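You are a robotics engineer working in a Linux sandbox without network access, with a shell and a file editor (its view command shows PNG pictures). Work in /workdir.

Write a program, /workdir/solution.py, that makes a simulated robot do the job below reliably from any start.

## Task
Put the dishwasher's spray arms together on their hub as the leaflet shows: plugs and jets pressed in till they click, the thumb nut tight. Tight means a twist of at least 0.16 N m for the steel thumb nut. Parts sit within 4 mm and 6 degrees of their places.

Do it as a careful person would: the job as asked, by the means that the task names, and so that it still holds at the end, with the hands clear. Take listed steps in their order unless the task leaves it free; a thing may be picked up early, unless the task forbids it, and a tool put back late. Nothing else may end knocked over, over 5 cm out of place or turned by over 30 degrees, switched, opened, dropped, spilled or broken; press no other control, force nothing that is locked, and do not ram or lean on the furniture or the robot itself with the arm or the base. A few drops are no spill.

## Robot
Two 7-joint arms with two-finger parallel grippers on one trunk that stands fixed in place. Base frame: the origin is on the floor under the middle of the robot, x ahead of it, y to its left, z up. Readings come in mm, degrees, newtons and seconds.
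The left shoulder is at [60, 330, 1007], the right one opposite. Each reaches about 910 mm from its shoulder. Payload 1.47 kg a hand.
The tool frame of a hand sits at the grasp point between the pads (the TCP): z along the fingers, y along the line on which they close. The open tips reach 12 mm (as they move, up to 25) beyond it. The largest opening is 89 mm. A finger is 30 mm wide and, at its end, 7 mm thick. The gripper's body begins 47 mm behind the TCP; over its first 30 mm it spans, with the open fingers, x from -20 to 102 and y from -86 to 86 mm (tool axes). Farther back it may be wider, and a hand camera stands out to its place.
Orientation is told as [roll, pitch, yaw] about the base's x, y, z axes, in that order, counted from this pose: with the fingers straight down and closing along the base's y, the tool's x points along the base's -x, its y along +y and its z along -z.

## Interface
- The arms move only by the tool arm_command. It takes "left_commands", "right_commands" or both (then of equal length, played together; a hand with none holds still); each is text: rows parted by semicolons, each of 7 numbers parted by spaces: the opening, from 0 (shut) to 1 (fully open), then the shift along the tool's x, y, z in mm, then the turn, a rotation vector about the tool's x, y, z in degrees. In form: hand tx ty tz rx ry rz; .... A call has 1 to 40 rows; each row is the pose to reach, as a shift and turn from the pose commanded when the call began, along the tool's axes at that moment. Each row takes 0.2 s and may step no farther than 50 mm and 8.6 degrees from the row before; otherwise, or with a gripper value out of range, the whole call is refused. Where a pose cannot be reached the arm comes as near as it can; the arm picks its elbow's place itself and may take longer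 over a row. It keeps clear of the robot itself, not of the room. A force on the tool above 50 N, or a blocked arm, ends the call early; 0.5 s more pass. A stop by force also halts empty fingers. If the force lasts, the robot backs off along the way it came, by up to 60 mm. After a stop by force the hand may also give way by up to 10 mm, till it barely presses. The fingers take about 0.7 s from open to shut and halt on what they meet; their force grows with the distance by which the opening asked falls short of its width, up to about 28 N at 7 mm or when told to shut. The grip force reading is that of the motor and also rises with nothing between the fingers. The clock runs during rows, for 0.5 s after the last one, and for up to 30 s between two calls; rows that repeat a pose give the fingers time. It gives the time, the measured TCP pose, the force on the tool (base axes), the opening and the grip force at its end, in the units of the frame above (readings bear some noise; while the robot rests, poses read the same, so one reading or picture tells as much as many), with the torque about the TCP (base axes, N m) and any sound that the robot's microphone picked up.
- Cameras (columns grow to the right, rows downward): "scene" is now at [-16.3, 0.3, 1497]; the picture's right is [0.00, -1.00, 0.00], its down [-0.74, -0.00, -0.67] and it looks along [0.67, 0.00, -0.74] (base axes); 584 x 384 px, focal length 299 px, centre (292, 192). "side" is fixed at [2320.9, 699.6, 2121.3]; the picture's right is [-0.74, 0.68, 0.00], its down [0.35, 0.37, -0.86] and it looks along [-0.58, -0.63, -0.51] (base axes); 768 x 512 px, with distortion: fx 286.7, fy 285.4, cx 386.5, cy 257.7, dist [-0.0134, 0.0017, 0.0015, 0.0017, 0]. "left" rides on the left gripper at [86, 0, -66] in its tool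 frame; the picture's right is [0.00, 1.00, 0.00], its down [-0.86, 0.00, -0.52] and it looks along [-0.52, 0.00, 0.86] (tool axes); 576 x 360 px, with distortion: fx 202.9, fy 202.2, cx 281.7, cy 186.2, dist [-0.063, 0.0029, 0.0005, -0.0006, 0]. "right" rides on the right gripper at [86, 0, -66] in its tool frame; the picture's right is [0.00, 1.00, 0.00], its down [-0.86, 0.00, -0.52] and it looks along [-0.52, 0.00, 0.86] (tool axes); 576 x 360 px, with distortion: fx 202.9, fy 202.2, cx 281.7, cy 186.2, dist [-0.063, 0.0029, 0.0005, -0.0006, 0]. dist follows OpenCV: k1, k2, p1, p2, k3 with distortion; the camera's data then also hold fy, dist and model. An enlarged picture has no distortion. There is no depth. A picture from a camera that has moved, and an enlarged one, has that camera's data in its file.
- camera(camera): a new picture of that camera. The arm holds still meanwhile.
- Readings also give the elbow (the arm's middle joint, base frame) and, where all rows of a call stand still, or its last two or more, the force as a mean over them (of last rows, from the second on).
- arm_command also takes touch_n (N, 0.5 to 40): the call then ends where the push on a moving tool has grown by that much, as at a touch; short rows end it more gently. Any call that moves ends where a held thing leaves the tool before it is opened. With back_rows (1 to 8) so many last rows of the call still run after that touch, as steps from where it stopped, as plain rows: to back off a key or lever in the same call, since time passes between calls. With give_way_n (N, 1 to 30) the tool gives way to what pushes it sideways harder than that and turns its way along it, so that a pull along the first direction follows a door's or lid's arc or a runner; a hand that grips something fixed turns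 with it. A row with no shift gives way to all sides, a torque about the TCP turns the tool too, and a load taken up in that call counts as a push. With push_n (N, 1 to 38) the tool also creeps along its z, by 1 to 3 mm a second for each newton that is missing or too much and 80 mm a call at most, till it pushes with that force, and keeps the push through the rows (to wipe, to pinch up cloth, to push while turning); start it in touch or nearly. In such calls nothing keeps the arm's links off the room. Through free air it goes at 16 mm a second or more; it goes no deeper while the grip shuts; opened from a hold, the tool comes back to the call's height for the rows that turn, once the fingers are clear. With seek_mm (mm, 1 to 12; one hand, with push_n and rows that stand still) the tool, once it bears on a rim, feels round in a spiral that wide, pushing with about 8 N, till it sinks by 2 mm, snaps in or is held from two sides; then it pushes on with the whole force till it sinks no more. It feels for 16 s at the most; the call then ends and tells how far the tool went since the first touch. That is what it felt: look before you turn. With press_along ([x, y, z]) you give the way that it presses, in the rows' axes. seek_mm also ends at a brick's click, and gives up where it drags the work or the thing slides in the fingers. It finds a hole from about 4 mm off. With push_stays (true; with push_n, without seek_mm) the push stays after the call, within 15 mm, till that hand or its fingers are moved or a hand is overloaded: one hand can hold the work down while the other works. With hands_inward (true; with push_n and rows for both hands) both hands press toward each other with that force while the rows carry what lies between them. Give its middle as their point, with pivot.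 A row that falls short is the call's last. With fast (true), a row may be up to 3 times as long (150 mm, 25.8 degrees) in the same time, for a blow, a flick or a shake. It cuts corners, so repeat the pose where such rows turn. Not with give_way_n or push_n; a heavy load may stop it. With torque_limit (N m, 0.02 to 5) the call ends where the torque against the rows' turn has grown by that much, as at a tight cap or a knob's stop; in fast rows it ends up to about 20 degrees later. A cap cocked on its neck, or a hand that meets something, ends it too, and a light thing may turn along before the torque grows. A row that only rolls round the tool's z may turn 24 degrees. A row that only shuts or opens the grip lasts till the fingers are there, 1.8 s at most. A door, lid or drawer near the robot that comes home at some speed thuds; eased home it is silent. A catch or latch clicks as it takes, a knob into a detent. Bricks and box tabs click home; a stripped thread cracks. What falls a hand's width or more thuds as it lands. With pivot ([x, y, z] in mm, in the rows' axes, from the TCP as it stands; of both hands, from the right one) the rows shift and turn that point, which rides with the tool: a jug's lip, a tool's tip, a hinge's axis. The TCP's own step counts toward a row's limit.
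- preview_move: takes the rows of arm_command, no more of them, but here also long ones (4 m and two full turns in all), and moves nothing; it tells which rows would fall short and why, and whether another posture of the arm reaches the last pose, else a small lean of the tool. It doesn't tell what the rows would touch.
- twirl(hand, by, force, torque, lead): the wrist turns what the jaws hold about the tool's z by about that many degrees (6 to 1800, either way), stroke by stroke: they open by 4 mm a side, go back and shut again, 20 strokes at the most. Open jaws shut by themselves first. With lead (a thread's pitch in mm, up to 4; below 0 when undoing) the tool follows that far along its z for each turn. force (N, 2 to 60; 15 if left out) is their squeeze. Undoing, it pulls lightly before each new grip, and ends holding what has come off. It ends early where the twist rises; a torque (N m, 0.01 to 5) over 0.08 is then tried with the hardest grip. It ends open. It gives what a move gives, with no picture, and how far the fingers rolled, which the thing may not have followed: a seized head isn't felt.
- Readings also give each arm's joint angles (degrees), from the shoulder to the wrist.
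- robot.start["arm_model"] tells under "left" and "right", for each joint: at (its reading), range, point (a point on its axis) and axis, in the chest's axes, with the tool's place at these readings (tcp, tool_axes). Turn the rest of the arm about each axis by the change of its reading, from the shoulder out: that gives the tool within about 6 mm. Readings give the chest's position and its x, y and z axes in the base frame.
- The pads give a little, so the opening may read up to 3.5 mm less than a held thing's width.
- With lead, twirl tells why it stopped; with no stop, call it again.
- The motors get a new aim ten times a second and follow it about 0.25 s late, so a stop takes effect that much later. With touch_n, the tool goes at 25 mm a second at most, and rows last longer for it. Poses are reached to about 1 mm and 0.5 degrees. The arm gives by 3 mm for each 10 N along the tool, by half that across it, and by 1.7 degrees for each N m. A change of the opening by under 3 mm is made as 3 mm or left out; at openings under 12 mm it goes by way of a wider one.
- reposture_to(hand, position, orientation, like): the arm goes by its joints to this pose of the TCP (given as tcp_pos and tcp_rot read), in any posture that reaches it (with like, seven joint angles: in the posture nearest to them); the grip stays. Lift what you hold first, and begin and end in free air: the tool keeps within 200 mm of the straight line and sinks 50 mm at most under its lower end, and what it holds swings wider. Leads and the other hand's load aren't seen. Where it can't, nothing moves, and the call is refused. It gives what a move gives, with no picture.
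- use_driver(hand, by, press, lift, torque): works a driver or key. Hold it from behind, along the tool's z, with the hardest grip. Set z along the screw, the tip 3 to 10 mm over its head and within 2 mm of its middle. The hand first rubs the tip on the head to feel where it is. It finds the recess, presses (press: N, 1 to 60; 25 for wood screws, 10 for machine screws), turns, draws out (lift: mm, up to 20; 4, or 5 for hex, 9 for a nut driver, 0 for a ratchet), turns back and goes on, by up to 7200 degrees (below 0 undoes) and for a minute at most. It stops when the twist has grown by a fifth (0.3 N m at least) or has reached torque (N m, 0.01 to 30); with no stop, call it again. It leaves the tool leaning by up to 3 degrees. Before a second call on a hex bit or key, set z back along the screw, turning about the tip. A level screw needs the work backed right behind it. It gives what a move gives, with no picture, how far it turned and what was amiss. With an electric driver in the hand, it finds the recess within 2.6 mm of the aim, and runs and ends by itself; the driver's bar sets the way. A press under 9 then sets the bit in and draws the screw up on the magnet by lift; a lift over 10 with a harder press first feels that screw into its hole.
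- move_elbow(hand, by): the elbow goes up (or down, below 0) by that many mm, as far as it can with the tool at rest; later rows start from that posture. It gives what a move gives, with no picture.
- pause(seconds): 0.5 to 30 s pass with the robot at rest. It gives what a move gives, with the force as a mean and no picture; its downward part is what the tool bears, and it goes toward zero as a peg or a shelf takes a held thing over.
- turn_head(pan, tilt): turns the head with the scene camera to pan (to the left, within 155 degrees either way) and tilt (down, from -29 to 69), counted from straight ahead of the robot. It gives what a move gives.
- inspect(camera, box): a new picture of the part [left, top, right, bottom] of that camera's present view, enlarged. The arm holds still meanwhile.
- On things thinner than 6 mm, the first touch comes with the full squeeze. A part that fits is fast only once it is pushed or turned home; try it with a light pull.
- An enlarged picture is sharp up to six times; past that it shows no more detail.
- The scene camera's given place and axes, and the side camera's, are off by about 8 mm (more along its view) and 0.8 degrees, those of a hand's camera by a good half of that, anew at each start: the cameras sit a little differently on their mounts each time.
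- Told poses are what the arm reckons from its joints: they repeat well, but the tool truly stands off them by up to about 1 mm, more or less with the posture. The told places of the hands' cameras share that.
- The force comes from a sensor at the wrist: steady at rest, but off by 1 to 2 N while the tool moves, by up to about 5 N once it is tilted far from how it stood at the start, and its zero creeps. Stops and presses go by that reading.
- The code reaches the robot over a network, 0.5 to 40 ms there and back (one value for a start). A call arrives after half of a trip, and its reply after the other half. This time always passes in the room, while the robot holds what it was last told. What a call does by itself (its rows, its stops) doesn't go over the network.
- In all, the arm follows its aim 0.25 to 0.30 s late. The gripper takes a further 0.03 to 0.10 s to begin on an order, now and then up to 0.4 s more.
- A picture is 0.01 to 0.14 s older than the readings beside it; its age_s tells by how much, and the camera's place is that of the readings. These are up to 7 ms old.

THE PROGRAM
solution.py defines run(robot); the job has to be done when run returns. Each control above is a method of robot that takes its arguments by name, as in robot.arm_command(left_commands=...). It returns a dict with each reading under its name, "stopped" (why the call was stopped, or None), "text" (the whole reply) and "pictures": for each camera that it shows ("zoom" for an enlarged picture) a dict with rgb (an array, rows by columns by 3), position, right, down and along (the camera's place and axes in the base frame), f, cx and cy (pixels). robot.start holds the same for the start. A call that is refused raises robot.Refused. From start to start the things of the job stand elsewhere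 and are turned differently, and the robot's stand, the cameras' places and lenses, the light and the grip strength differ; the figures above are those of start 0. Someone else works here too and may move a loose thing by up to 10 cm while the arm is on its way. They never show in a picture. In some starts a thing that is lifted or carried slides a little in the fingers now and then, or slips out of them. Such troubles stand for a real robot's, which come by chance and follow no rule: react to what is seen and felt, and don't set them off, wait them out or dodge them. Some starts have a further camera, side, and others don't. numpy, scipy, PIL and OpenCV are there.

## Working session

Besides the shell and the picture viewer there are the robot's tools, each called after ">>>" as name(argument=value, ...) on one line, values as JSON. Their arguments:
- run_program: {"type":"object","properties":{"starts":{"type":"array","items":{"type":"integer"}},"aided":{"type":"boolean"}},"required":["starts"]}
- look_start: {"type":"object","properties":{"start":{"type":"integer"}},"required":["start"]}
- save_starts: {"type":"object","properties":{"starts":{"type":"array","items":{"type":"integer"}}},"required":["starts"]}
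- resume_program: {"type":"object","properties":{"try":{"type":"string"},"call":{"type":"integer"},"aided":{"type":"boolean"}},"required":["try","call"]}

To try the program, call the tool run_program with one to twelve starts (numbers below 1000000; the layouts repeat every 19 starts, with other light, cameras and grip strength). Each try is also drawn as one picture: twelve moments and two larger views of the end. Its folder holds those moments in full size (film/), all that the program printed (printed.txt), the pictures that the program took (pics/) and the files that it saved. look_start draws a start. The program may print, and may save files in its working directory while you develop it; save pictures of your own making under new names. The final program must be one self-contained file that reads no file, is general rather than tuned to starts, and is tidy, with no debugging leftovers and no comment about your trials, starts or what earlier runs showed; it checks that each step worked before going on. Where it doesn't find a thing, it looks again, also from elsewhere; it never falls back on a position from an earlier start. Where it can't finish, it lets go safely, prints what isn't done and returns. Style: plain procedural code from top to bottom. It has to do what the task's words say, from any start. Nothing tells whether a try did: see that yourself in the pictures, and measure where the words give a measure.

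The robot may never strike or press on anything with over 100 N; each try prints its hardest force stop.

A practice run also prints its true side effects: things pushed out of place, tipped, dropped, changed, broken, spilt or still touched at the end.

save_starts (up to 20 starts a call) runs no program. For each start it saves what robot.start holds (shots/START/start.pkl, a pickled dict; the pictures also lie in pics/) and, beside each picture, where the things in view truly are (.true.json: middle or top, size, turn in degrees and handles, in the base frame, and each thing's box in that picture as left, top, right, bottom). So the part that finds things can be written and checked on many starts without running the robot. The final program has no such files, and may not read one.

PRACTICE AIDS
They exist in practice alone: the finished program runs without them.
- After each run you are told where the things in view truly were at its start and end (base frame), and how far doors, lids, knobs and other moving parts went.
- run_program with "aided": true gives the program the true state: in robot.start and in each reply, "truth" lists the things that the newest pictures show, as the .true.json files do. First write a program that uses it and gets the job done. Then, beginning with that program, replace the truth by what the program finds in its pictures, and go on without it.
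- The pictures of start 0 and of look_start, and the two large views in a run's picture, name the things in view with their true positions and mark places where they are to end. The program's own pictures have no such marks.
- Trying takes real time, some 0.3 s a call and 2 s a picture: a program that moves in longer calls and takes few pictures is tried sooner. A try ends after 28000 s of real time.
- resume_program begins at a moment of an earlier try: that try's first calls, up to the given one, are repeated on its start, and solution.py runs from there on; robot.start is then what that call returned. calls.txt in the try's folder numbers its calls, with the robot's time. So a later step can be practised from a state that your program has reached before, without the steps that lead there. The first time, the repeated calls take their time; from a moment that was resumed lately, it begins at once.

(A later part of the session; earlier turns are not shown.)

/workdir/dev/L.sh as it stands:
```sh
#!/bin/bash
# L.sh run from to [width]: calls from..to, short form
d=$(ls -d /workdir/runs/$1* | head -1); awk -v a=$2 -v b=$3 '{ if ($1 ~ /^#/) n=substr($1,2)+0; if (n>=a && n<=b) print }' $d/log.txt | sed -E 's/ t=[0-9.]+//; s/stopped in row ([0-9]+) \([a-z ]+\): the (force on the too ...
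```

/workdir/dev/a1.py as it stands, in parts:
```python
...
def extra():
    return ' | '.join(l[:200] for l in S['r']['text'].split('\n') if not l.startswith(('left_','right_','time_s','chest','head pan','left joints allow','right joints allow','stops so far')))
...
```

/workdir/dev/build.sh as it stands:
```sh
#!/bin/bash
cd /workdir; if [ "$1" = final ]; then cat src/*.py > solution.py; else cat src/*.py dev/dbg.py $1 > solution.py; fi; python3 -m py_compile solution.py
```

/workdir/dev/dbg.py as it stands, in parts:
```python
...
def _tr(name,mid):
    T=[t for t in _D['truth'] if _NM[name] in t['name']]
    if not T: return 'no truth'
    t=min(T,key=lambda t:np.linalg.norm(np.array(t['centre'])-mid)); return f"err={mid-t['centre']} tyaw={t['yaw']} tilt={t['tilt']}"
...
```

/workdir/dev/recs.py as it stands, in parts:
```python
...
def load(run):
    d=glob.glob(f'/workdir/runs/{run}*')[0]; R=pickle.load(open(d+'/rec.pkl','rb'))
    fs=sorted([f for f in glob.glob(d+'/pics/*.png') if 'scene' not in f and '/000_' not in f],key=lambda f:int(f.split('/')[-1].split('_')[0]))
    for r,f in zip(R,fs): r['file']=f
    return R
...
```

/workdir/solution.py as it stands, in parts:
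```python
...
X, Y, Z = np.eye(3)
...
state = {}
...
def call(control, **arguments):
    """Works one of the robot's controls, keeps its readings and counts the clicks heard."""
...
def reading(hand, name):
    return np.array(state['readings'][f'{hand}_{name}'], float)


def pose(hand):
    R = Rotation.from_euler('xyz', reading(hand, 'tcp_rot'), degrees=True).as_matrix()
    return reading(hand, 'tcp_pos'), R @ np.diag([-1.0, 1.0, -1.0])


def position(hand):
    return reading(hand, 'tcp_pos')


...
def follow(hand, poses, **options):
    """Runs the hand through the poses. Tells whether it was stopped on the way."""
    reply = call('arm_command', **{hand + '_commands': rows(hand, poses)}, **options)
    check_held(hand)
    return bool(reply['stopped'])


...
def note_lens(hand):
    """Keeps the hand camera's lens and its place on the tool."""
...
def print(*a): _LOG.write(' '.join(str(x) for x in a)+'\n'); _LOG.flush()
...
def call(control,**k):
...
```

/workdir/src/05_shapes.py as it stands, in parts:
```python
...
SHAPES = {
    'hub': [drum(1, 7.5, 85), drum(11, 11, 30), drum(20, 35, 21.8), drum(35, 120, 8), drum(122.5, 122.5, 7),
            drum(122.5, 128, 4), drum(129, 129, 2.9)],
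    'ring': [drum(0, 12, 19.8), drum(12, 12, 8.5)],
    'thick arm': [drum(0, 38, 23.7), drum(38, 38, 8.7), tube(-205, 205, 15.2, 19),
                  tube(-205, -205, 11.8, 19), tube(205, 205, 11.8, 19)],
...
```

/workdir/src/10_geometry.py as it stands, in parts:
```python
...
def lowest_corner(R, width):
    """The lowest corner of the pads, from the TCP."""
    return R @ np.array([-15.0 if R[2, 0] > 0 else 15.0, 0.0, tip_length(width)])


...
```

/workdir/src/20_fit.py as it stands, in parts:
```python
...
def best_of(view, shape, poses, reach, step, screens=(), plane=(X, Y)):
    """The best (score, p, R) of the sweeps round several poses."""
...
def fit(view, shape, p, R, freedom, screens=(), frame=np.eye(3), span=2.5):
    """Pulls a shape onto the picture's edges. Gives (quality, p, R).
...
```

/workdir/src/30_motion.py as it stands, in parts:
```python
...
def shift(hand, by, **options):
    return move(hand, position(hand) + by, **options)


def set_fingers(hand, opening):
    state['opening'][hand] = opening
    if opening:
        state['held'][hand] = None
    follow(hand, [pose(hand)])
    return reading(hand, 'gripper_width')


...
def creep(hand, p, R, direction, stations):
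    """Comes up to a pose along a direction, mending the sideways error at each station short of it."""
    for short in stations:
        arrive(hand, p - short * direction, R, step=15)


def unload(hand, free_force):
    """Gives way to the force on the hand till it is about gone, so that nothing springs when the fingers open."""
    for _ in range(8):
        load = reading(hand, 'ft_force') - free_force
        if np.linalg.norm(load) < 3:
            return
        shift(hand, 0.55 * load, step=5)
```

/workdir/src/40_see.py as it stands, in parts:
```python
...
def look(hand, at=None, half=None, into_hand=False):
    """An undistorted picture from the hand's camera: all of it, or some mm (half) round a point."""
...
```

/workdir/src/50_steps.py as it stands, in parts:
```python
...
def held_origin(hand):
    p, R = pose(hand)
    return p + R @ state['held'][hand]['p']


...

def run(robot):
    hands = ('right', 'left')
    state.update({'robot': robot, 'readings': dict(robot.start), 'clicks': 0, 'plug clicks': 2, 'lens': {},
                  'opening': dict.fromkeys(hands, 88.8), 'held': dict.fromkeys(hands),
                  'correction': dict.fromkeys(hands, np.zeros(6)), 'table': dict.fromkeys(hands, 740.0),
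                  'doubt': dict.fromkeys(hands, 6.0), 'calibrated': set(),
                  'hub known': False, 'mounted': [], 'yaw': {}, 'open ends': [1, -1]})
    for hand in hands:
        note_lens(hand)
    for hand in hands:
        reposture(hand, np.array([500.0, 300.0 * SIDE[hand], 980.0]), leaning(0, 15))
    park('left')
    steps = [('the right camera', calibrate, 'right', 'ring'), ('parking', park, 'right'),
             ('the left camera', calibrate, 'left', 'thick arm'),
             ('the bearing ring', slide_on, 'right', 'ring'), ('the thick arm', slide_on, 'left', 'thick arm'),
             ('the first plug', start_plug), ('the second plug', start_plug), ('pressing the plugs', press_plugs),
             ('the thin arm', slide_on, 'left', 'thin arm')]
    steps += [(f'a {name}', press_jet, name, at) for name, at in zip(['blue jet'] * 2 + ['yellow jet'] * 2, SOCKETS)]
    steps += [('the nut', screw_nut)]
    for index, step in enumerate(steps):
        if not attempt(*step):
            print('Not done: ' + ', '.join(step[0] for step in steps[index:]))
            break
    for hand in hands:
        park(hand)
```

```bash
cd /workdir; grep '== the nut' runs/022_start*/log.txt; T=1 dev/L.sh 022_start10 452 486 150; echo; T=1 dev/L.sh 022_start18 488 512 150
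```

```text
runs/022_start10/log.txt:== the nut # 463 cpu 17
runs/022_start18/log.txt:== the nut # 476 cpu 19
runs/022_start3/log.txt:== the nut # 420 cpu 16
  #452 r p=706 157.2 883.4 r=0.6 41.4 -142.5 F=0.7 -0.9 7.7 T=0.07 0.02 0.1 w=15.7 
  #453 r p=706.4 157.5 883 r=0.6 41.7 -142.4 F=0.4 -1.3 10.1 T=0.05 0 0.09 w=15.7 
  #454 r p=706.9 157.8 882.8 r=0.6 41.8 -142.5 F=0.2 -1.5 11.9 T=0.05 -0.01 0.08 w=15.7 
  #455 r p=707 157.8 882.6 r=0.6 42.1 -142.5 F=0.4 -1.1 14.2 T=0.09 -0.04 0.07 w=15.7 
  #456 r p=707.5 158.1 882.4 r=0.6 42.3 -142.5 F=0.1 -1.4 16.9 T=0.11 -0.05 0.07 w=15.7 
  #457 r p=707.7 158.5 881.5 r=0.9 42.4 -142.4 F=0.3 -1.9 18.7 T=0.01 -0.09 0.09 w=16.0 heard: snap
  #458 r p=706.4 157.5 881.5 r=0.7 41.9 -142.3 F=1.5 0.9 9 T=0.14 -0.17 0.12 w=16.0 
  #459 r p=706.5 157.6 881.7 r=0.8 41.5 -142.3 F=1.3 -0.1 5.2 T=0.08 -0.16 0.1 w=16.0 
  #460 r p=705.9 157.3 881.8 r=0.8 41.2 -142.3 F=1.3 -0.2 2.9 T=0.09 -0.13 0.11 w=16.0 
  #461 r p=706.1 157.3 881.9 r=0.7 40.9 -142.4 F=1.3 -0.6 1.9 T=0.09 -0.07 0.11 w=16.0 
  #462 r p=705.9 157.3 881.1 r=0.7 40.9 -142.4 F=0.9 -0.9 -1 T=0.16 0 0.11 w=31.7 
  #463 r p=705.7 156.9 926.1 r=0.7 40.9 -142.4 F=0.7 -0.7 -0.9 T=0.13 -0.01 0.08 w=31.7 
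== the nut # 463 cpu 17
  #464 r p=570 -200.5 1010.2 r=0.2 32.9 -180 F=1.1 -1.5 -0.7 T=0.18 0.07 0.09 w=88.7 
  #465 r p=570.3 -199.5 1010.2 r=-0.4 32.9 179.7 F=1.3 -1.3 -0.7 T=0.17 0.09 0.09 w=88.7 
> 114 examine right nut 14 q=[0.54] [ 583.7 -359.9  750.6] z=[0. 0. 1.] yaw=0.0 err=[-1.3  1.1 -2.4] tyaw=24.0 tilt=0
> 115 examine right nut 14 q=[0.42] [689.9 431.5 746.4] z=[0. 0. 1.] yaw=0.0 err=[104.9 792.5  -6.6] tyaw=24.0 tilt=0
> 116 examine right nut 14 q=[0.27] [ 627.2 -119.4  750.3] z=[0. 0. 1.] yaw=0.0 err=[ 42.2 241.6  -2.7] tyaw=24.0 tilt=0
> 117 examine right nut 14 q=[0.22] [810.4 214.9 746.2] z=[0. 0. 1.] yaw=0.0 err=[225.4 575.9  -6.8] tyaw=24.0 tilt=0
  #471 r p=579.2 -359.9 929.3 r=0.3 40.1 177.1 F=1.3 -1.3 -0.8 T=0.15 0.04 0.09 w=52.0 
  #472 r p=578.3 -358.3 859.3 r=0.2 40.1 177.1 F=1.5 -1.4 -0.8 T=0.17 0.07 0.1 w=52.0 
> 118 examine right nut 14 q=[0.5] [ 586.  -361.   750.5] z=[0. 0. 1.] yaw=0.0 err=[ 1.   0.  -2.5] tyaw=24.0 tilt=0
  #474 r p=580.2 -361 809.5 r=-0.4 39.8 176.2 F=0.9 -1.1 -0.8 T=0.13 0.02 0.09 w=52.0 
> 119 examine right nut 6 q=[0.57] [ 586.1 -361.2  751.2] z=[0. 0. 1.] yaw=0.0 err=[ 1.1 -0.2 -1.8] tyaw=24.0 tilt=0
  #476 r p=580.4 -360.7 798.5 r=0.3 39.9 176.6 F=1.5 -1.5 -1 T=0.16 0.06 0.1 w=52.0 
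  #477 r p=581.4 -360.9 775.2 r=-0.2 40.3 176.6 F=1.6 -1.4 -0.9 T=0.17 0.08 0.11 w=52.0 
  #478 r p=581.2 -361 775.1 r=-0.2 40.2 176.6 F=1.4 -1.4 -0.9 T=0.15 0.05 0.11 w=34.0 
  #479 r p=581.1 -360.7 799.7 r=-0.2 40.2 176.6 F=1 -1.1 -1.8 T=0.13 0.01 0.09 w=34.0 
> 120 see_held right q=[0.7] nut mid=[-11.4   0.1  21.3] pitch=40.5 err=[ 1.1  1.  -1. ] tyaw=24.0 tilt=0
  #481 r p=581.2 -355.8 926.9 r=-0.5 40.2 176.6 F=0 0.8 -2.8 T=0.02 -0.18 0 w=34.0 
  #482 r p=704.7 55.7 926.8 r=-0.1 40.3 -148.9 F=0.5 -0.8 -1.7 T=0.13 -0.02 0.08 w=34.0 
  #483 r p=704.5 62 927.1 r=-0.1 40.3 -149 F=0.8 -0.9 -2 T=0.16 -0.02 0.1 w=34.0 
> 122 see_hub right q=[0.64, 0.58] True [751.8  90.6 737.4] err=[ 0.8  0.6 -3.1] tyaw=-81.0 tilt=0
  #486 r p=747.7 87.9 924 r=-0.1 40.6 -148.5 F=0.9 -1 -2 T=0.17 -0.01 0.1 w=34.0 

  #489 r p=597.6 -255.7 809.6 r=0.4 40.3 -171.5 F=0.5 0 1.2 T=-0.02 0.19 0.01 w=51.9 
> 122 examine right nut 6 q=[0.51] [ 602.3 -255.   750.6] z=[0. 0. 1.] yaw=0.0 err=[ 1.3  0.  -2.4] tyaw=-2.0 tilt=0
  #491 r p=597.8 -255.6 796.5 r=-0.1 40 -172.4 F=0.6 0.2 1.3 T=-0.04 0.21 0.01 w=51.9 
  #492 r p=596.9 -255.3 775.6 r=-0.1 40 -172.4 F=0.6 0.2 1 T=-0.03 0.19 0 w=51.9 
  #493 r p=596.9 -255.2 775.7 r=-0.1 40 -172.4 F=0.7 0.6 1.1 T=-0.03 0.17 0 w=33.2 
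  #494 r p=596.3 -255.9 800.3 r=-0.1 40 -172.4 F=0.6 0.3 -0.2 T=-0.04 0.15 -0.01 w=33.2 
> 123 see_held right q=[0.65] nut mid=[-11.9   0.6  22.3] pitch=40.6 err=[ 0.5 -0.7 -2.4] tyaw=-3.0 tilt=0
  #496 r p=596.3 -256.2 927.1 r=0 40 -172.4 F=0.5 0.1 0.3 T=-0.02 0.19 0 w=33.2 
  #497 r p=679.8 61 927.9 r=-0.5 40.5 -148.1 F=0.4 0.2 0.2 T=-0.08 0.14 0.02 w=33.2 
  #498 r p=681.7 60 927.5 r=0.1 40.6 -147.7 F=0.5 0.3 0.3 T=-0.1 0.18 0 w=33.2 
> 125 see_hub right q=[0.54, 0.52] True [730.5  88.7 736.4] err=[ 0.5 -0.3 -4.1] tyaw=-112.0 tilt=0
  #501 r p=725.6 85.6 924.5 r=-0.1 40.9 -147.8 F=0.7 -0.1 0 T=-0.04 0.18 0.05 w=33.2 
  #502 r p=725.5 86.6 913 r=0.1 40.5 -148.3 F=0.8 0.1 -0.1 T=-0.05 0.18 0.04 w=33.2 
> 126 see_held right q=[0.62] nut mid=[-11.8   0.6  21.9] pitch=40.0 err=[ 1.3 -0.2 -1.4] tyaw=21.0 tilt=1
  #504 r p=726.2 86.1 907.5 r=-0.5 39.9 -148.2 F=0.6 0.1 0.1 T=-0.07 0.17 0.03 w=33.2 
  #505 r p=725.6 87.1 904.8 r=0.1 40 -147.7 F=0.5 -0.1 0.3 T=-0.04 0.17 0.05 w=33.2 
  #506 r p=725.8 87.7 902 r=-0.6 40.3 -148 F=1.9 0.9 -1 T=0.13 0.2 0.02 w=32.8 
  #507 r p=725.9 87.7 902 r=-0.6 40.1 -148.1 F=-1 2.3 1.2 T=-0.05 0.16 0.03 w=32.8 STOP3 force on the tool changed
  #508 r p=724.9 90.5 901.8 r=0 40.3 172.2 F=0.4 4.8 -0.9 T=0.2 0.34 0.04 w=32.8 
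  #509 r p=725.1 90.2 901.9 r=-0.1 40.3 172 F=0.6 0 0.8 T=0.02 0.18 0 w=45.1 
  #510 r p=728.9 82.2 902.5 r=0.3 39.7 -108.2 F=0.6 0.4 1 T=-0.12 0.11 0.06 w=45.1 
  #511 r p=727.2 83.8 902.6 r=0 39.6 -108 F=-3.1 -0.8 1.8 T=-0.14 0.13 0.09 w=33.7 
  #512 r p=723.6 90.7 901.6 r=0 39.7 172.4 F=-5.7 -0.6 2.5 T=-0.01 0.41 0.02 w=32.8 
```

```bash
cd /workdir; T=1 dev/L.sh 022_start10 486 500 150; T=1 dev/L.sh 022_start18 513 519 150; T=1 dev/L.sh 022_start3 443 460 150
```

```text
  #486 r p=747.7 87.9 924 r=-0.1 40.6 -148.5 F=0.9 -1 -2 T=0.17 -0.01 0.1 w=34.0 
  #487 r p=747.5 88.7 912.3 r=-0.1 40.6 -148.5 F=0.7 -0.9 -1.7 T=0.15 -0.01 0.09 w=34.0 
> 123 see_held right q=[0.72] nut mid=[-11.1   0.5  20.9] pitch=39.7 err=[ 1.2  1.  -0.8] tyaw=59.0 tilt=0
  #489 r p=747.9 88.2 907.9 r=-0.3 39.5 -149.2 F=0.8 -1.1 -1.7 T=0.17 0.01 0.11 w=34.0 
  #490 r p=746.8 89.5 904 r=0 39.9 -148.5 F=0.8 -0.9 -1.7 T=0.15 0.01 0.08 w=34.0 
  #491 r p=747.6 88.2 901.5 r=-0.4 39.5 -149.2 F=0.9 -0.8 -1.9 T=0.17 -0.01 0.1 w=34.0 
  #492 r p=748 88.8 900.1 r=-0.3 39.6 -149.1 F=0.3 -0.9 -0.9 T=0.12 -0.07 0.09 w=34.0 STOP3 force on the tool changed
  #493 r p=747 91.4 900 r=-0.3 40 171.2 F=4.5 0.8 -3.7 T=0.21 0.03 0.13 w=34.0 
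  #494 r p=747 91.4 900.2 r=-0.3 40 171.2 F=1.1 -1.2 -1 T=0.14 0.02 0.08 w=45.2 
  #495 r p=749.5 85.9 900.2 r=0 39.8 -108.7 F=-0.1 -0.2 -0.8 T=0.09 -0.05 -0.03 w=45.2 
  #496 r p=749.4 86 900 r=0 39.8 -108.6 F=0.1 -0.2 -0.6 T=0.07 -0.03 0 w=33.7 
  #497 r p=746.2 91.6 900.2 r=0 39.8 171.2 F=0.7 -2 -1 T=0.13 0.01 0.1 w=33.7 
  #498 r p=746.2 92.6 900 r=0 39.8 171.2 F=1 -1.4 -0.9 T=0.15 0.02 0.1 w=44.8 
  #499 r p=750.3 85 900 r=0.1 40.4 -108.6 F=0 0 -0.6 T=0.06 -0.05 -0.03 w=44.8 
  #500 r p=749.3 86 900.3 r=0.1 40 -108.5 F=-1.3 -0.1 -0.4 T=0.09 -0.02 -0.02 w=33.1 
  #513 r p=723.6 90.7 901.5 r=0.1 39.7 172.4 F=0.8 -0.1 0.9 T=0.02 0.21 0.02 w=45.5 
  #514 r p=732.6 82.1 902 r=0.3 40.4 -108 F=0.2 0.3 1.5 T=-0.11 0.13 0.06 w=45.5 
  #515 r p=727.9 85.9 902.2 r=-0.3 40.2 -108 F=-6.6 0.6 3.4 T=-0.04 0.29 0.12 w=33.2 
  #516 r p=725.6 90.7 901.3 r=0.2 40 172.1 F=-7.3 1.4 2.1 T=0.12 0.38 0.02 w=33.2 
  #517 r p=725.5 90.8 901.4 r=0.2 40 172.1 F=0.9 0.1 1.2 T=0 0.23 -0.01 w=45.5 
  #518 r p=732.1 80.2 900.3 r=0.7 40.2 -107.8 F=-0.8 1.1 1.1 T=-0.06 0.19 0.1 w=46.0 
  #519 r p=727.6 84.2 901.3 r=-0.1 40.1 -107.7 F=-8.7 2.3 1.9 T=-0.01 0.28 0.15 w=33.2 
  #443 r p=741.8 85.8 924.2 r=-0.2 40.3 -149 F=0.6 0.1 -0.4 T=-0.03 0.1 0.04 w=33.5 
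  #444 r p=742.5 86.8 911.9 r=-0.2 40.3 -148.4 F=0.5 -0.1 -0.6 T=-0.01 0.08 0.03 w=33.5 
> 119 see_held right q=[0.66] nut mid=[-12.  -0.  22.] pitch=40.7 err=[ 0.7  0.5 -1.6] tyaw=6.0 tilt=0
  #446 r p=742.7 86.5 909.6 r=-0.2 40.3 -148.5 F=0.5 0.1 -0.4 T=-0.03 0.09 0.03 w=33.5 
  #447 r p=741.6 86.7 905.8 r=0 40.8 -148.8 F=0.7 0.1 -0.3 T=-0.04 0.11 0.04 w=33.5 
  #448 r p=742.6 86.6 902.4 r=-0.1 40.7 -148.4 F=0.3 0.4 -0.3 T=-0.07 0.08 -0.01 w=33.5 
  #449 r p=742.2 86.9 900.7 r=-0.1 40.7 -148.3 F=0.3 0.3 0.4 T=-0.02 0.13 0.04 w=33.5 STOP3 force on the tool changed
  #450 r p=742 90.4 900.7 r=-0.1 39.8 171.2 F=0.3 3 -0.1 T=0 0.17 0.01 w=33.5 
  #451 r p=742 89.6 900.7 r=0 39.8 171.2 F=0.7 0.1 0.5 T=0.01 0.11 -0.02 w=44.7 
  #452 r p=745.5 84 900.8 r=-0.1 40.1 -108.2 F=0.7 -0.1 0.6 T=-0.05 0.08 0.08 w=44.7 
  #453 r p=745.1 85.1 901 r=-0.1 40.1 -108.2 F=-0.1 0 2.2 T=-0.05 0.11 0.08 w=33.3 
  #454 r p=741.8 90.3 901.1 r=0.1 40.3 171.2 F=0.2 2.8 2.7 T=0.05 0.15 0.02 w=32.8 
  #455 r p=742 90 899.6 r=0.2 40.3 171.2 F=0.7 0 0.5 T=0.01 0.12 -0.02 w=45.5 
  #456 r p=744.9 84.4 901.2 r=-0.1 40.1 -108.6 F=0.7 -0.1 0.5 T=-0.04 0.09 0.09 w=45.5 
  #457 r p=744.7 84.5 901.2 r=-0.2 40.1 -108.4 F=0.7 0 0.5 T=-0.04 0.1 0.12 w=33.5 
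  #458 r p=741.4 90.4 901.1 r=-0.2 39.9 171.3 F=-0.2 -0.4 1.8 T=0.01 0.15 0.02 w=33.5 
  #459 r p=741.4 90.1 899.9 r=-0.2 39.8 171.3 F=0.6 0 0.4 T=0.01 0.11 -0.02 w=45.2 
  #460 r p=746 84.8 900.3 r=0.3 39.9 -108.1 F=0.8 -0.1 0.3 T=0 0.09 0.09 w=45.2 
```

```bash
cd /workdir; cat > dev/res.py <<'E'
"""res.py RUN CALL codefile : builds a solution.py that resumes with the program's state at that call"""
import sys,glob,pickle,base64,subprocess
run,n,code=sys.argv[1],int(sys.argv[2]),open(sys.argv[3]).read()
d=glob.glob(f'/workdir/runs/{run}*')[0]
R=[r for r in pickle.load(open(d+'/rec.pkl','rb')) if r['n']<=n]
st=R[-1]['state']
src=f'''
import base64 as _b64
def _run(robot):
    fresh_state(robot)
    state.update(_pk.loads(_b64.b64decode({base64.b64encode(pickle.dumps(st))!r})))
    _D['n']={n}
    call('pause',seconds=0.5)
    for h in ('left','right'):
        state['opening'][h]=0 if state['held'][h] else float(reading(h,'gripper_width'))
'''+''.join('    '+l+'\n' for l in code.split('\n'))
open('/tmp/extra.py','w').write(src)
subprocess.run(['/workdir/dev/build.sh','/tmp/extra.py']); print('state from call',R[-1]['n'],R[-1]['tag'],d)
E
python3 - <<'E'
p='/workdir/src/50_steps.py'; s=open(p).read()
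s=s.replace('''def run(robot):
    hands = ('right', 'left')
    state.update(''','''def fresh_state(robot):
    hands = ('right', 'left')
    state.update(''').replace('''    for hand in hands:
        note_lens(hand)
''','''

def run(robot):
    hands = ('right', 'left')
    fresh_state(robot)
    for hand in hands:
        note_lens(hand)
''')
open(p,'w').write(s)
E
cat > /tmp/c.py <<'E'
p,R=pose('right')
for f in (20,26,32,38):
    follow('right',[(p*0+position('right'),pose('right')[1])]*12,push_n=f,press_along=(-Z@R).tolist())
    if state['clicks']>5: break
for _ in range(3): call('pause',seconds=0.5); follow('right',[pose('right')]*2)
E
sed -n 418,422p runs/022_start9/calls.txt | cut -c1-100; python3 dev/res.py 022_start9 420 /tmp/c.py
```

```text
418 500.1 s arm_command
419 501.0 s arm_command
420 503.5 s arm_command
421 504.6 s arm_command
422 505.8 s arm_command
state from call 416 see_held /workdir/runs/022_start9
```

>>> resume_program(try="022_start9", call=420, aided=true)

```text
start 9: the program ran to its end; ended at 523 s after 11 calls; force stops 0; side effects: sa rinse is still touched; sa jet3 is still touched; picture: runs/023_start9/film.png
truly, at the start (base frame, mm): spray arm hub middle [776.0, 40.0, 805.0], turned -94.0 degrees; bearing ring middle [527.0, -292.0, 750.0], turned 10.0 degrees; thick wash arm middle [611.0, 80.0, 763.0], turned -86.0 degrees; thin rinse arm middle [541.0, 75.0, 762.0], turned -86.0 degrees; end plug middle [589.0, -284.0, 761.0], turned 9.0 degrees; end plug middle [600.0, -352.0, 761.0], turned -170.0 degrees; blue rinse jet middle [650.0, -273.0, 758.0], turned 10.0 degrees; blue rinse jet middle [716.0, -333.0, 758.0], turned 10.0 degrees; yellow rinse jet middle [662.0, -342.0, 758.0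], turned 10.0 degrees; yellow rinse jet middle [705.0, -264.0, 758.0], turned 10.0 degrees; steel thumb nut middle [539.0, -365.0, 753.0], turned 10.0 degrees; spray arm tray middle [577.0, 78.0, 747.0], turned -86.0 degrees; jet tray middle [627.0, -313.0, 747.0], turned -80.0 degrees
truly, at the end (base frame, mm): spray arm hub middle [752.0, 86.0, 805.0], turned -100.0 degrees; bearing ring middle [752.0, 86.0, 781.0], turned 38.0 degrees; thick wash arm middle [752.0, 86.0, 806.0], turned -64.0 degrees; thin rinse arm middle [752.0, 86.0, 844.0], turned -73.0 degrees; end plug middle [660.0, 273.0, 806.0], turned -154.0 degrees; end plug middle [845.0, -101.0, 806.0], turned 26.0 degrees; blue rinse jet middle [701.0, 249.0, 852.0], turned 39.0 degrees; blue rinse jet middle [802.0, -75.0, 867.0], turned 16.0 degrees; yellow rinse jet middle [776.0, 11.0, 863.0], turned 26.0 degrees; yellow rinse jet middle [728.0, 163.0, 857.0], turned 45.0 degrees; steel thumb nut middle [539.0, -365.0, 753.0], turned 10.0 degrees; spray arm tray middle [577.0, 78.0, 747.0], turned -86.0 degrees; leaflet middle [1001.0, 144.0, 873.0], turned -89.0 degrees
```

```bash
cd /workdir; T=1 J=1 dev/L.sh 023 0 999 400;  J=1 dev/L.sh 022_start9 440 521 | grep -E 'blocked|jet|heard|see_socket' | cut -c1-260
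```

```text
  #422 r p=707.3 154.8 882.2 r=-0.1 42.4 -143.5 F=-1.1 -1.4 19.6 T=-0.05 -0.02 0 w=16.0 j=23 54 19 71 -36 16 24  
  #423 r p=709.1 155.8 880.6 r=-0.1 43.1 -143.5 F=-1 -1.7 26 T=-0.03 -0.1 -0.01 w=16.0 j=23 54 18 71 -37 15 24  
  #424 r p=711.2 156.7 881.5 r=0 44 -143.5 F=-0.3 -0.1 3 T=-0.02 0.04 0.01 w=16.0 j=24 54 17 71 -37 14 24  stopped in row 12 (right hand): the arm was blocked (hand on something outside); the commanded pose is now the measured one
  #425 r p=720.8 160.6 879.6 r=0.7 47.4 -143.2 F=-1 -0.5 2.7 T=-0.03 -0.03 -0.04 w=15.7 j=26 56 13 70 -38 9 27  stopped in row 12 (right hand): the arm was blocked; the commanded pose is now the measured one
  #427 r p=721 160.6 879.6 r=0.7 47.5 -143.2 F=-1 -0.4 3 T=-0.04 -0.03 -0.05 w=15.7 j=26 56 13 70 -38 9 27  
  #429 r p=721 160.6 879.6 r=0.7 47.5 -143.2 F=-1 -0.3 3.1 T=-0.05 -0.02 -0.06 w=15.7 j=26 56 13 70 -38 9 27  
  #431 r p=721 160.6 879.6 r=0.7 47.5 -143.2 F=-1 -0.2 2.9 T=-0.05 -0.06 -0.07 w=15.7 j=26 56 13 70 -38 9 27  
== end # 431 cpu 1
> 113 see_held right q=[0.85] yellow jet mid=[-13.    0.   24.4] pitch=42.1 err=[-0.3  1.9 -2.3] tyaw=42.0 tilt=2
  #458 r p=715.6 158.3 881.3 r=0.4 45.4 -143 F=-0.3 0.3 3.1 w=16.0 j=25 55 15 71 -36 12 24  stopped in row 3 (right hand): the arm was blocked (hand on something outside)
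a yellow jet: the yellow jet did not click
> 114 see_socket right -80 q=[0.91] [721.1 162.4 852.7] yaw=-68.1 err=[ 0.1  1.3 -1.8] tyaw=-68.0
> 115 see_held right q=[0.86] yellow jet mid=[-12.8  -0.   23.9] pitch=42.8 err=[ 0.4  2.4 -2.1] tyaw=45.0 tilt=0
  #484 r p=722.5 161 879.8 r=0.8 46.4 -143.2 F=-0.6 0 2.5 w=15.7 j=26 56 13 69 -34 11 24  stopped in row 3 (right hand): the arm was blocked; the commanded pose is now th
a yellow jet: the yellow jet did not click
> 116 see_socket right -80 q=[0.9] [729.  164.8 852.8] yaw=-74.0 err=[ 0.1  1.9 -1.7] tyaw=-74.0
> 117 see_held right q=[0.81] yellow jet mid=[-12.8  -0.1  24.3] pitch=44.4 err=[-0.2  2.7 -3.6] tyaw=48.0 tilt=4
a yellow jet: the yellow jet did not go into its socket
> 118 see_socket right -80 q=[0.91] [728.9 164.1 852.8] yaw=-73.7 err=[-1.1  1.2 -1.7] tyaw=-74.0
> 119 see_held right q=[0.83] yellow jet mid=[-12.8  -0.2  24.3] pitch=45.9 err=[-0.1  2.2 -3. ] tyaw=48.0 tilt=2
  #518 r p=727.1 161.5 879.7 r=0.4 48.6 -143.5 F=-0.4 -0.2 2.7 w=15.7 j=28 57 10 69 -32 7 23  stopped in row 3 (right hand): the arm was blocked; the commanded pose is no
a yellow jet: the yellow jet did not click
Not done: a yellow jet, the nut
```

```bash
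cd /workdir; for d in runs/021* runs/022*; do echo $d; grep -E 'heard|== (a |press)|blocked' $d/log.txt | sed -E 's/ t=[0-9.]+//; s/ T=.* w=/ w=/; s/ j=[-0-9 ]*/ /' | cut -c1-130| grep -v '=='; done; J=1 dev/L.sh 022_start18 320 345
```

```text
runs/021_start14
  #203 l p=639.9 278.2 817.3 r=0.1 24.4 119.3 F=-8.4 12.1 1.1 w=0.0 heard: snap
  #203 r p=855 -160.1 820.4 r=45.1 3.8 -58.3 F=4.3 -10.4 1.1 w=0.0 heard: snap
  #208 l p=643.2 279.6 814.6 r=0.4 23.1 120.1 F=-20.4 28.9 3.1 w=0.0 heard: snap
  #208 r p=850.7 -160.2 824.3 r=45.2 3 -59.2 F=5.8 -20.3 3.5 w=0.0 heard: snap
  #289 r p=837.8 -87.3 874.3 r=0.2 43.5 -162.2 F=-0.9 0.3 25.7 w=16.5 heard: snap
  #330 r p=669 206.3 875.8 r=0.3 42.6 -138.6 F=0.4 -0.7 16.2 w=16.1 heard: snap
  #366 r p=792.1 -10.6 880.9 r=0.1 41.2 -156.2 F=-1 -1.1 12.5 w=16.1 heard: snap
  #406 r p=713.5 128.9 880.9 r=0.6 43 -144.7 F=-1.1 0 22.8 w=16.1 heard: snap
runs/022_start10
  #258 l p=627.9 303.1 818.4 r=0 24.1 121.4 F=-7.3 10.5 0.4 w=0.0 heard: snap
  #258 r p=859 -125.4 819.1 r=45.3 3.7 -55.8 F=6 -9.8 -0.8 w=0.0 heard: snap
  #259 l p=628.1 303 818.4 r=0.1 24 121.5 F=-10 13.1 1.2 w=0.0 heard: snap
  #259 r p=858.2 -125.3 819.9 r=45.3 3.6 -56 F=5.5 -12.1 -0.1 w=0.0 heard: snap
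  #336 r p=835.1 -56.9 875.3 r=-0.3 42.3 -160.4 F=1.1 -1.2 12.2 w=16.0 heard: snap
  #377 r p=662.1 234.7 874.3 r=0.3 42.9 -136.7 F=0.8 -0.5 21.9 w=15.7 heard: snap
  #418 r p=791.2 21 880.3 r=-0.7 42.3 -154.5 F=0.1 -2.5 20.5 w=15.7 heard: snap
  #457 r p=707.7 158.5 881.5 r=0.9 42.4 -142.4 F=0.3 -1.9 18.7 w=16.0 heard: snap
runs/022_start18
  #231 l p=600.1 299.9 818 r=0.2 24.2 123.1 F=-7.9 11.8 2.1 w=0.0 heard: snap
  #231 r p=842.5 -123.3 819.7 r=45.4 3.5 -55 F=4.9 -9.2 1.6 w=0.0 heard: snap
  #235 l p=602.6 299.8 817 r=0.3 23.4 123.9 F=-15.7 23.1 2.8 w=0.0 heard: snap
  #235 r p=840.2 -123.5 821.8 r=45.4 2.9 -56 F=8.6 -18 2.6 w=0.0 heard: snap
  #312 r p=815.8 -55.7 876 r=-0.1 42.1 -160.2 F=-0.7 0.8 19.8 w=15.6 heard: snap
  #359 r p=640.3 234 875.9 r=1.4 44.4 -134.8 F=2.8 -4.2 11.7 w=15.6 stopped in row 3 (right hand): the arm was blocked (hand on so
  #387 r p=640.9 235.9 874 r=0.9 45.3 -134.8 F=0.5 2.6 32.9 w=15.6 heard: snap
  #429 r p=766.9 18.3 880.9 r=-0.7 42 -154 F=-1.3 0.5 26.4 w=15.6 heard: snap
  #470 r p=686.4 157.4 880.5 r=1.1 42.7 -141.3 F=-0.1 0.7 23.3 w=15.6 heard: snap
runs/022_start3
  #224 l p=623.7 303.9 818.6 r=0.1 24.3 121.2 F=-7.9 10.6 0.4 w=0.0 heard: snap
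  #224 r p=852.4 -126.6 818.6 r=45.3 3.7 -56.5 F=5.1 -9.6 0.9 w=0.0 heard: snap
  #227 l p=625.2 303.6 818 r=0.4 23.7 121.6 F=-15.6 18.1 1.2 w=0.0 heard: snap
  #227 r p=851.2 -127 820.4 r=45.3 3.3 -57.1 F=5.8 -16.8 1.7 w=0.0 heard: snap
  #303 r p=829.1 -58.3 875.6 r=0.1 41.8 -160 F=0.2 0.4 16.1 w=16.1 heard: snap
  #342 r p=660.3 235.3 875.2 r=0.4 42.5 -136.5 F=1.3 -1.5 18.4 w=15.6 heard: snap
  #380 r p=784.4 18.9 881 r=0.1 40.4 -154 F=-0.6 -1.1 14.3 w=16.1 heard: snap
  #415 r p=703.8 157.2 881.5 r=0.1 40.4 -143 F=-1.4 0.7 12.5 w=16.1 heard: snap
runs/022_start9
  #227 l p=624.8 297.9 817.8 r=0.4 24.3 122.5 F=-8.1 11.7 1.6 w=0.0 heard: snap
  #227 r p=861.2 -126.9 820 r=45.2 3.6 -55.8 F=3.9 -9.3 1 w=0.0 heard: snap
  #228 l p=625.7 297.1 817.1 r=0.6 24.2 122.7 F=-11.1 13.4 2.3 w=0.0 heard: snap
  #228 r p=861.1 -126.9 821.3 r=45.2 3.5 -56 F=4 -12 1.6 w=0.0 heard: snap
  #307 r p=836 -59.5 874.8 r=-0.6 42.9 -161.4 F=0.3 -0.1 23.5 w=16.0 heard: snap
  #348 r p=662 232.1 875.2 r=0.8 42.5 -136.7 F=-0.6 0.3 21.1 w=16.0 heard: snap
  #389 r p=791.4 18.1 882.7 r=-0.3 42.6 -154.8 F=-1.1 -0.3 23.6 w=15.7 heard: snap
  #433 r p=709.3 155.5 881.7 r=-0.1 43.7 -143.5 F=-0.9 -0.5 3.7 w=16.0 stopped in row 3 (right hand): the arm was blocked (hand on
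  #458 r p=715.6 158.3 881.3 r=0.4 45.4 -143 F=-0.3 0.3 3.1 w=16.0 stopped in row 3 (right hand): the arm was blocked (hand on som
  #484 r p=722.5 161 879.8 r=0.8 46.4 -143.2 F=-0.6 0 2.5 w=15.7 stopped in row 3 (right hand): the arm was blocked; the commanded
  #518 r p=727.1 161.5 879.7 r=0.4 48.6 -143.5 F=-0.4 -0.2 2.7 w=15.7 stopped in row 3 (right hand): the arm was blocked; the comm
  #320 r p=570.2 -199.6 1010.7 r=0 32.9 -179.8 F=0 0.3 1.3 w=88.9 j=-66 -41 74 129 53 39 -20  
> 94 examine right blue jet 14 q=[0.74, 0.47, 0.53] [ 729.9 -187.3  755.6] z=[0. 0. 1.] yaw=0.0 err=[ 0.9  0.7 -2.4] tyaw=-2.0 tilt=0
  #323 r p=724.1 -189.4 927.1 r=-0.2 40.4 -168.4 F=0 0.2 1.1 w=34.1 j=-117 -40 123 104 76 24 -51  
  #324 r p=723.8 -188.8 868.3 r=0.1 40 -167.7 F=-0.1 0.3 1 w=34.1 j=-121 -45 129 104 87 22 -61  
> 95 examine right blue jet 14 q=[0.87, 0.43, 0.52] [ 730.3 -187.5  755.7] z=[0. 0. 1.] yaw=0.0 err=[ 1.3  0.5 -2.3] tyaw=-2.0 tilt=0
  #326 r p=724.8 -188.2 818.5 r=0.1 39.8 -168.1 F=0.1 0.3 0.7 w=34.1 j=-126 -49 135 101 96 19 -68  
> 96 examine right blue jet 6 q=[0.84, 0.43, 0.5] [ 730.  -187.4  755.9] z=[0. 0. 1.] yaw=0.0 err=[ 1.   0.6 -2.1] tyaw=-2.0 tilt=0
  #328 r p=724.2 -189.3 806.2 r=0.1 39.9 -167.6 F=0 0.2 1.2 w=34.1 j=-126 -50 136 100 99 19 -71  
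  #329 r p=724 -188.5 783.2 r=-0.2 40.3 -168.3 F=-0.1 0.5 1 w=34.1 j=-127 -54 137 99 106 19 -75  
  #330 r p=724 -188.5 783.2 r=-0.2 40.3 -168.3 F=0.1 0.3 1 w=15.6 j=-127 -54 137 99 106 19 -75  
  #331 r p=724.2 -188.4 808.3 r=-0.3 40.3 -168.3 F=-0.1 0.3 1 w=15.6 j=-126 -50 136 100 100 19 -71  
> 97 see_held right q=[0.83] blue jet mid=[-12.9   0.7  24.9] pitch=40.7 err=[ 1.4  0.4 -3. ] tyaw=-2.0 tilt=0
  #333 r p=724.2 -187.2 927.3 r=-0.2 40.2 -168.3 F=0 0.3 1.1 w=15.6 j=-117 -40 123 104 75 24 -50  
  #334 r p=470.5 -430.7 980 r=0.2 15.1 169.9 F=0.2 0.5 1.1 w=15.6 j=-78 -38 55 137 41 57 -35  
  #335 r p=603.7 202.1 928.2 r=-0.7 40.9 -136.2 F=0.3 0.3 1.2 w=15.6 j=-94 -56 120 82 78 35 -42  
  #336 r p=604.4 200.9 926.9 r=0 40.4 -135.7 F=0 0.4 1.3 w=15.6 j=-94 -56 120 82 78 36 -42  
> 98 see_socket right -170 q=[0.81] [640.3 234.4 851.7] yaw=-58.7 err=[ 1.3  0.2 -2.8] tyaw=-58.0
  #338 r p=635.3 230.4 915.9 r=-0.1 40.9 -135.8 F=-0.1 0.5 1.1 w=15.6 j=-102 -64 121 68 77 38 -36  
  #339 r p=635.3 230.2 905.3 r=-0.1 40.9 -135.8 F=-0.3 0.4 1 w=15.6 j=-102 -65 122 68 78 37 -37  
> 99 see_held right q=[0.8] blue jet mid=[-13.1   0.5  24.8] pitch=41.1 err=[ 0.1  0.3 -3. ] tyaw=30.0 tilt=1
  #341 r p=635.5 230.2 900 r=-0.1 40.9 -135.8 F=-0.1 0.3 1.3 w=15.6 j=-102 -65 122 68 78 37 -37  
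  #342 r p=635.6 230.1 897.5 r=-0.7 41.4 -136.2 F=0.2 0.5 1 w=15.6 j=-102 -65 123 69 79 36 -38  
  #343 r p=634.9 230.9 894.3 r=-0.1 40.9 -135.8 F=0.2 0.6 0.9 w=15.6 j=-102 -66 122 68 79 36 -38  
  #344 r p=635 230.8 878.1 r=-0.1 41 -135.8 F=-0.2 0.4 3.9 w=15.6 j=-103 -67 124 68 80 35 -39  
  #345 r p=634.7 230.7 877.6 r=0 41.2 -135.7 F=0 0.5 6.7 w=15.6 j=-103 -67 124 69 80 34 -39  
```

```bash
cd /workdir; J=1 dev/L.sh 022_start18 355 359 150;  J=1 dev/L.sh 022_start18 372 387 150; cat > /tmp/c.py <<'E'
p,R=pose('right')
follow('right',[pose('right')]*40,push_n=38,press_along=(-Z@R).tolist())
call('pause',seconds=0.5)
look('right',p,50)
E
python3 dev/res.py 022_start9 420 /tmp/c.py
```

```text
  #355 r p=638.3 232.7 874.5 r=0.9 43.3 -135.1 F=-0.4 1 31.3 w=15.6 j=-103 -68 124 68 83 32 -41  
  #356 r p=637.9 233.3 873.7 r=1 43.5 -135 F=0 1.5 33.3 w=15.6 j=-103 -68 124 68 83 31 -42  
  #357 r p=636.7 234.9 871.1 r=0.7 43.5 -135 F=-0.4 3 33.3 w=15.6 j=-103 -68 125 68 83 31 -42  
  #358 r p=635.7 236.8 869 r=0.5 43.6 -135 F=-1.5 4.2 34.6 w=15.6 j=-103 -68 125 68 84 31 -42  
  #359 r p=640.3 234 875.9 r=1.4 44.4 -134.8 F=2.8 -4.2 11.7 w=15.6 j=-103 -68 124 68 84 30 -42  stopped in row 3 (right hand): the arm was blocked (h
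  #372 r p=639 232.5 900.4 r=-0.5 42.2 -136.5 F=0.2 0.3 1.2 w=15.6 j=-103 -66 122 68 80 36 -38  
  #373 r p=638.9 232.4 897 r=-0.5 42.7 -136 F=0.1 0.4 1.2 w=15.6 j=-103 -66 123 68 81 35 -39  
  #374 r p=638.7 231.3 894.7 r=0.2 42.7 -135.5 F=0.1 0.4 1.2 w=15.6 j=-102 -66 123 69 81 34 -40  
  #375 r p=638.3 232 877.9 r=0.2 42.8 -135.5 F=0.5 0.5 3.9 w=15.6 j=-103 -68 124 68 83 33 -41  
  #376 r p=638.8 232.3 877.7 r=0.3 43 -135.4 F=0.4 0.5 5.9 w=15.6 j=-103 -68 124 68 83 33 -41  
  #377 r p=639 232.5 877.5 r=0.4 43.2 -135.4 F=0.6 0.8 8.6 w=15.6 j=-103 -68 124 68 83 32 -41  
  #378 r p=639.8 232.8 877.2 r=0.4 43.4 -135.4 F=0.6 1 11.2 w=15.6 j=-103 -68 124 68 83 32 -42  
  #379 r p=640 232.8 877 r=0.5 43.7 -135.3 F=0.5 0.9 13.9 w=15.6 j=-103 -68 124 68 84 32 -42  
  #380 r p=640.5 233.1 876.9 r=0.5 43.9 -135.3 F=0.4 0.8 16.8 w=15.6 j=-103 -68 124 68 84 32 -42  
  #381 r p=640.7 233.2 876.8 r=0.5 44.1 -135.2 F=0.5 1 19.4 w=15.6 j=-103 -68 124 68 84 31 -42  
  #382 r p=641.3 233.2 876.8 r=0.6 44.4 -135.3 F=0.8 0.4 22.2 w=15.6 j=-103 -68 124 68 84 31 -42  
  #383 r p=641.3 233.2 876.7 r=0.6 44.6 -135.2 F=1 0.7 23.9 w=15.6 j=-103 -68 124 68 85 31 -43  
  #384 r p=641.8 233.5 876.6 r=0.6 44.8 -135.3 F=0.8 0.5 26.3 w=15.6 j=-103 -68 124 68 85 30 -43  
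  #385 r p=641.9 233.8 876.4 r=0.7 45.1 -135.2 F=1.1 0.9 28.9 w=15.6 j=-103 -68 125 68 86 30 -44  
  #386 r p=641.7 234.9 875.1 r=0.6 45.2 -135.1 F=0.7 1.8 30.6 w=15.6 j=-103 -68 125 68 86 30 -44  
  #387 r p=640.9 235.9 874 r=0.9 45.3 -134.8 F=0.5 2.6 32.9 w=15.6 j=-103 -68 125 68 86 30 -44  heard: snap
state from call 416 see_held /workdir/runs/022_start9
```

>>> resume_program(try="022_start9", call=420, aided=true)

```text
start 9: the program ran to its end; ended at 515 s after 4 calls; force stops 0; side effects: sa rinse is still touched; sa jet3 is still touched; picture: runs/024_start9/film.png
truly, at the start (base frame, mm): spray arm hub middle [776.0, 40.0, 805.0], turned -94.0 degrees; bearing ring middle [527.0, -292.0, 750.0], turned 10.0 degrees; thick wash arm middle [611.0, 80.0, 763.0], turned -86.0 degrees; thin rinse arm middle [541.0, 75.0, 762.0], turned -86.0 degrees; end plug middle [589.0, -284.0, 761.0], turned 9.0 degrees; end plug middle [600.0, -352.0, 761.0], turned -170.0 degrees; blue rinse jet middle [650.0, -273.0, 758.0], turned 10.0 degrees; blue rinse jet middle [716.0, -333.0, 758.0], turned 10.0 degrees; yellow rinse jet middle [662.0, -342.0, 758.0], turned 10.0 degrees; yellow rinse jet middle [705.0, -264.0, 758.0], turned 10.0 degrees; steel thumb nut middle [539.0, -365.0, 753.0], turned 10.0 degrees; spray arm tray middle [577.0, 78.0, 747.0], turned -86.0 degrees; jet tray middle [627.0, -313.0, 747.0], turned -80.0 degrees
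truly, at the end (base frame, mm): spray arm hub middle [752.0, 86.0, 805.0], turned -100.0 degrees; thick wash arm middle [752.0, 86.0, 806.0], turned -62.0 degrees; thin rinse arm middle [752.0, 86.0, 844.0], turned -66.0 degrees; end plug middle [655.0, 271.0, 805.0], turned -153.0 degrees; end plug middle [850.0, -98.0, 807.0], turned 27.0 degrees; blue rinse jet middle [682.0, 242.0, 853.0], turned 46.0 degrees; yellow rinse jet middle [784.0, 14.0, 862.0], turned 32.0 degrees; yellow rinse jet middle [719.0, 160.0, 858.0], turned 42.0 degrees; spray arm tray middle [577.0, 78.0, 747.0], turned -86.0 degrees; leaflet middle [1001.0, 144.0, 873.0], turned -89.0 degrees
```

```bash
cd /workdir; T=1 J=1 dev/L.sh 024 0 999 400; tail -4 runs/024*/calls.txt
```

```text
  #422 r p=713.2 157.3 880.8 r=-0.1 44.7 -143.6 F=-0.2 0.1 3 T=-0.05 0.02 -0.02 w=16.0 j=24 55 17 71 -37 13 25  stopped in row 40 (right hand): the arm was blocked; the commanded pose is now the measured one
== end # 424 cpu 1
421 504.5 s pause
422 513.5 s arm_command
423 514.5 s pause
424 514.6 s inspect
```

```bash
cd /workdir; cat > /tmp/c.py <<'E'
p,R=pose('right'); top=held_origin('right')+25*Z
set_fingers('right',30)
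shift('right',32*Z)
free=reading('right','ft_force')
mouth=top
shape=SHAPES['yellow jet'][1:]
v=look('right',top-8*Z,30)
_,q,Q=best_of(v,shape,[(top-25*Z+k*Z,np.eye(3)) for k in (0,2,4)],5,0.7)
qq,q,Q=fit(v,shape,q,Q,[2,2,2,0,0,0],span=1.0)
print('jet',qq,q,top-25*Z,_tr('yellow jet',q+12.5*Z))
set_fingers('right',0)
creep('right',q+29*Z-lowest_corner(R,0),R,-Z,(4,0))
shift('right',-12*Z,step=2,touch_n=4)
for _ in range(16):
    if shift('right',-3*Z,hold=2) or state['clicks']>5: break
unload('right',free)
shift('right',30*Z)
look('right',top,50)
E
python3 dev/res.py 022_start9 420 /tmp/c.py
```

```text
state from call 416 see_held /workdir/runs/022_start9
```

>>> resume_program(try="022_start9", call=420, aided=true)

```text
start 9: the program ran to its end; ended at 529 s after 24 calls; force stops 0; side effects: none; picture: runs/025_start9/film.png
truly, at the start (base frame, mm): spray arm hub middle [776.0, 40.0, 805.0], turned -94.0 degrees; bearing ring middle [527.0, -292.0, 750.0], turned 10.0 degrees; thick wash arm middle [611.0, 80.0, 763.0], turned -86.0 degrees; thin rinse arm middle [541.0, 75.0, 762.0], turned -86.0 degrees; end plug middle [589.0, -284.0, 761.0], turned 9.0 degrees; end plug middle [600.0, -352.0, 761.0], turned -170.0 degrees; blue rinse jet middle [650.0, -273.0, 758.0], turned 10.0 degrees; blue rinse jet middle [716.0, -333.0, 758.0], turned 10.0 degrees; yellow rinse jet middle [662.0, -342.0, 758.0], turned 10.0 degrees; yellow rinse jet middle [705.0, -264.0, 758.0], turned 10.0 degrees; steel thumb nut middle [539.0, -365.0, 753.0], turned 10.0 degrees; spray arm tray middle [577.0, 78.0, 747.0], turned -86.0 degrees; jet tray middle [627.0, -313.0, 747.0], turned -80.0 degrees
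truly, at the end (base frame, mm): spray arm hub middle [752.0, 86.0, 805.0], turned -100.0 degrees; thick wash arm middle [752.0, 86.0, 806.0], turned -60.0 degrees; thin rinse arm middle [752.0, 86.0, 843.0], turned -62.0 degrees; end plug middle [649.0, 267.0, 806.0], turned -150.0 degrees; end plug middle [856.0, -95.0, 806.0], turned 30.0 degrees; blue rinse jet middle [671.0, 236.0, 859.0], turned 50.0 degrees; blue rinse jet middle [832.0, -64.0, 859.0], turned 27.0 degrees; yellow rinse jet middle [790.0, 16.0, 859.0], turned 37.0 degrees; yellow rinse jet middle [714.0, 157.0, 859.0], turned 41.0 degrees; steel thumb nut middle [539.0, -365.0, 753.0], turned 10.0 degrees; spray arm tray middle [577.0, 78.0, 747.0], turned -86.0 degrees; leaflet middle [1001.0, 144.0, 873.0], turned -89.0 degrees
```

```bash
cd /workdir; T=1 dev/L.sh 025 0 999 200
```

```text
  #422 r p=704 152.4 883.5 r=-0.2 40.6 -143.5 F=0 0 0.1 T=-0.02 0.02 0 w=30.4 
  #423 r p=704.1 152.6 915.3 r=-0.2 40.6 -143.5 F=0.3 -0.1 0.1 T=-0.01 0.04 0.02 w=30.4 
jet 0.9095647680849077 [709.5 155.5 846.7] [708.9 156.4 843.5] err=[ 0.5  1.5 -0.8] tyaw=40.0 tilt=0
  #425 r p=704 152.8 915.4 r=-0.2 40.6 -143.5 F=0.1 -0.1 0.1 T=-0.01 0.03 0.02 w=0.0 
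  #426 r p=706.3 152.7 908.3 r=-0.2 40.7 -143.5 F=0 0 0.1 T=-0.02 0.01 0 w=0.0 
  #427 r p=705.9 152.8 903.4 r=-0.2 40.6 -143.5 F=0.2 -0.2 0 T=0 0.04 0.03 w=0.0 
  #428 r p=705.1 153.7 898.4 r=-0.2 40.6 -143.5 F=-0.1 0.3 1.4 T=-0.03 0.02 -0.01 w=0.0 STOP6 force on the tool changed
  #429 r p=705.3 153.6 898.2 r=-0.3 40.9 -143.5 F=-0.4 0.8 3.7 T=0 0.04 0.02 w=0.0 
  #430 r p=705.6 153.9 898 r=-0.3 41.1 -143.5 F=-1.1 0.5 6.2 T=0 0.02 0.01 w=0.0 
  #431 r p=706.5 154.4 897.8 r=-0.3 41.4 -143.6 F=-1.3 0.3 8.4 T=0.01 0 0.01 w=0.0 
  #432 r p=706.5 154.3 897.6 r=-0.3 41.6 -143.6 F=-1.2 0.7 10.9 T=0.02 0 0.01 w=0.0 
  #433 r p=706.8 154.6 897.4 r=-0.3 41.8 -143.6 F=-1.3 0.4 13.4 T=0.03 0.01 0.02 w=0.0 
  #434 r p=707.2 155 897.4 r=-0.3 42 -143.6 F=-1.5 0.4 14.8 T=0.01 0 0.01 w=0.0 
  #435 r p=707.2 154.9 897.2 r=-0.4 42.3 -143.6 F=-1.5 0.3 17 T=0.04 -0.02 0.01 w=0.0 
  #436 r p=708 155.3 896.7 r=-0.4 42.5 -143.6 F=-1.3 0.3 19.2 T=0.03 -0.02 0 w=0.0 
  #437 r p=708.3 155.6 896.4 r=-0.3 42.7 -143.6 F=-1.3 -0.2 21.9 T=0.04 -0.04 0.01 w=0.0 
  #438 r p=708.8 156 896.3 r=-0.3 42.9 -143.6 F=-1.2 -0.5 23.4 T=0.05 -0.03 0.02 w=0.0 
  #439 r p=708.9 156 896.1 r=-0.3 43.2 -143.6 F=-1 -0.2 25.6 T=0.07 -0.05 0.02 w=0.0 
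  #440 r p=709.7 156.3 896.1 r=-0.3 43.4 -143.6 F=-1.4 -0.3 27.9 T=0.07 -0.04 0.01 w=0.0 
  #441 r p=710.4 156.4 897.3 r=-0.4 43.8 -143.7 F=-1 0.4 3 T=0.02 0.01 0.01 w=0.0 heard: snap | stopped in row 3 (right hand): the arm was blocked; the commanded pose is now the measured one
  #442 r p=709.6 156 896.9 r=-0.2 43.7 -143.5 F=0.1 0.2 2.7 T=-0.04 0.02 0 w=0.0 
  #443 r p=709.2 157.1 926.9 r=-0.2 43.6 -143.6 F=0.1 0.2 0.1 T=-0.04 0.03 -0.02 w=0.0 
== end # 444 cpu 1
```

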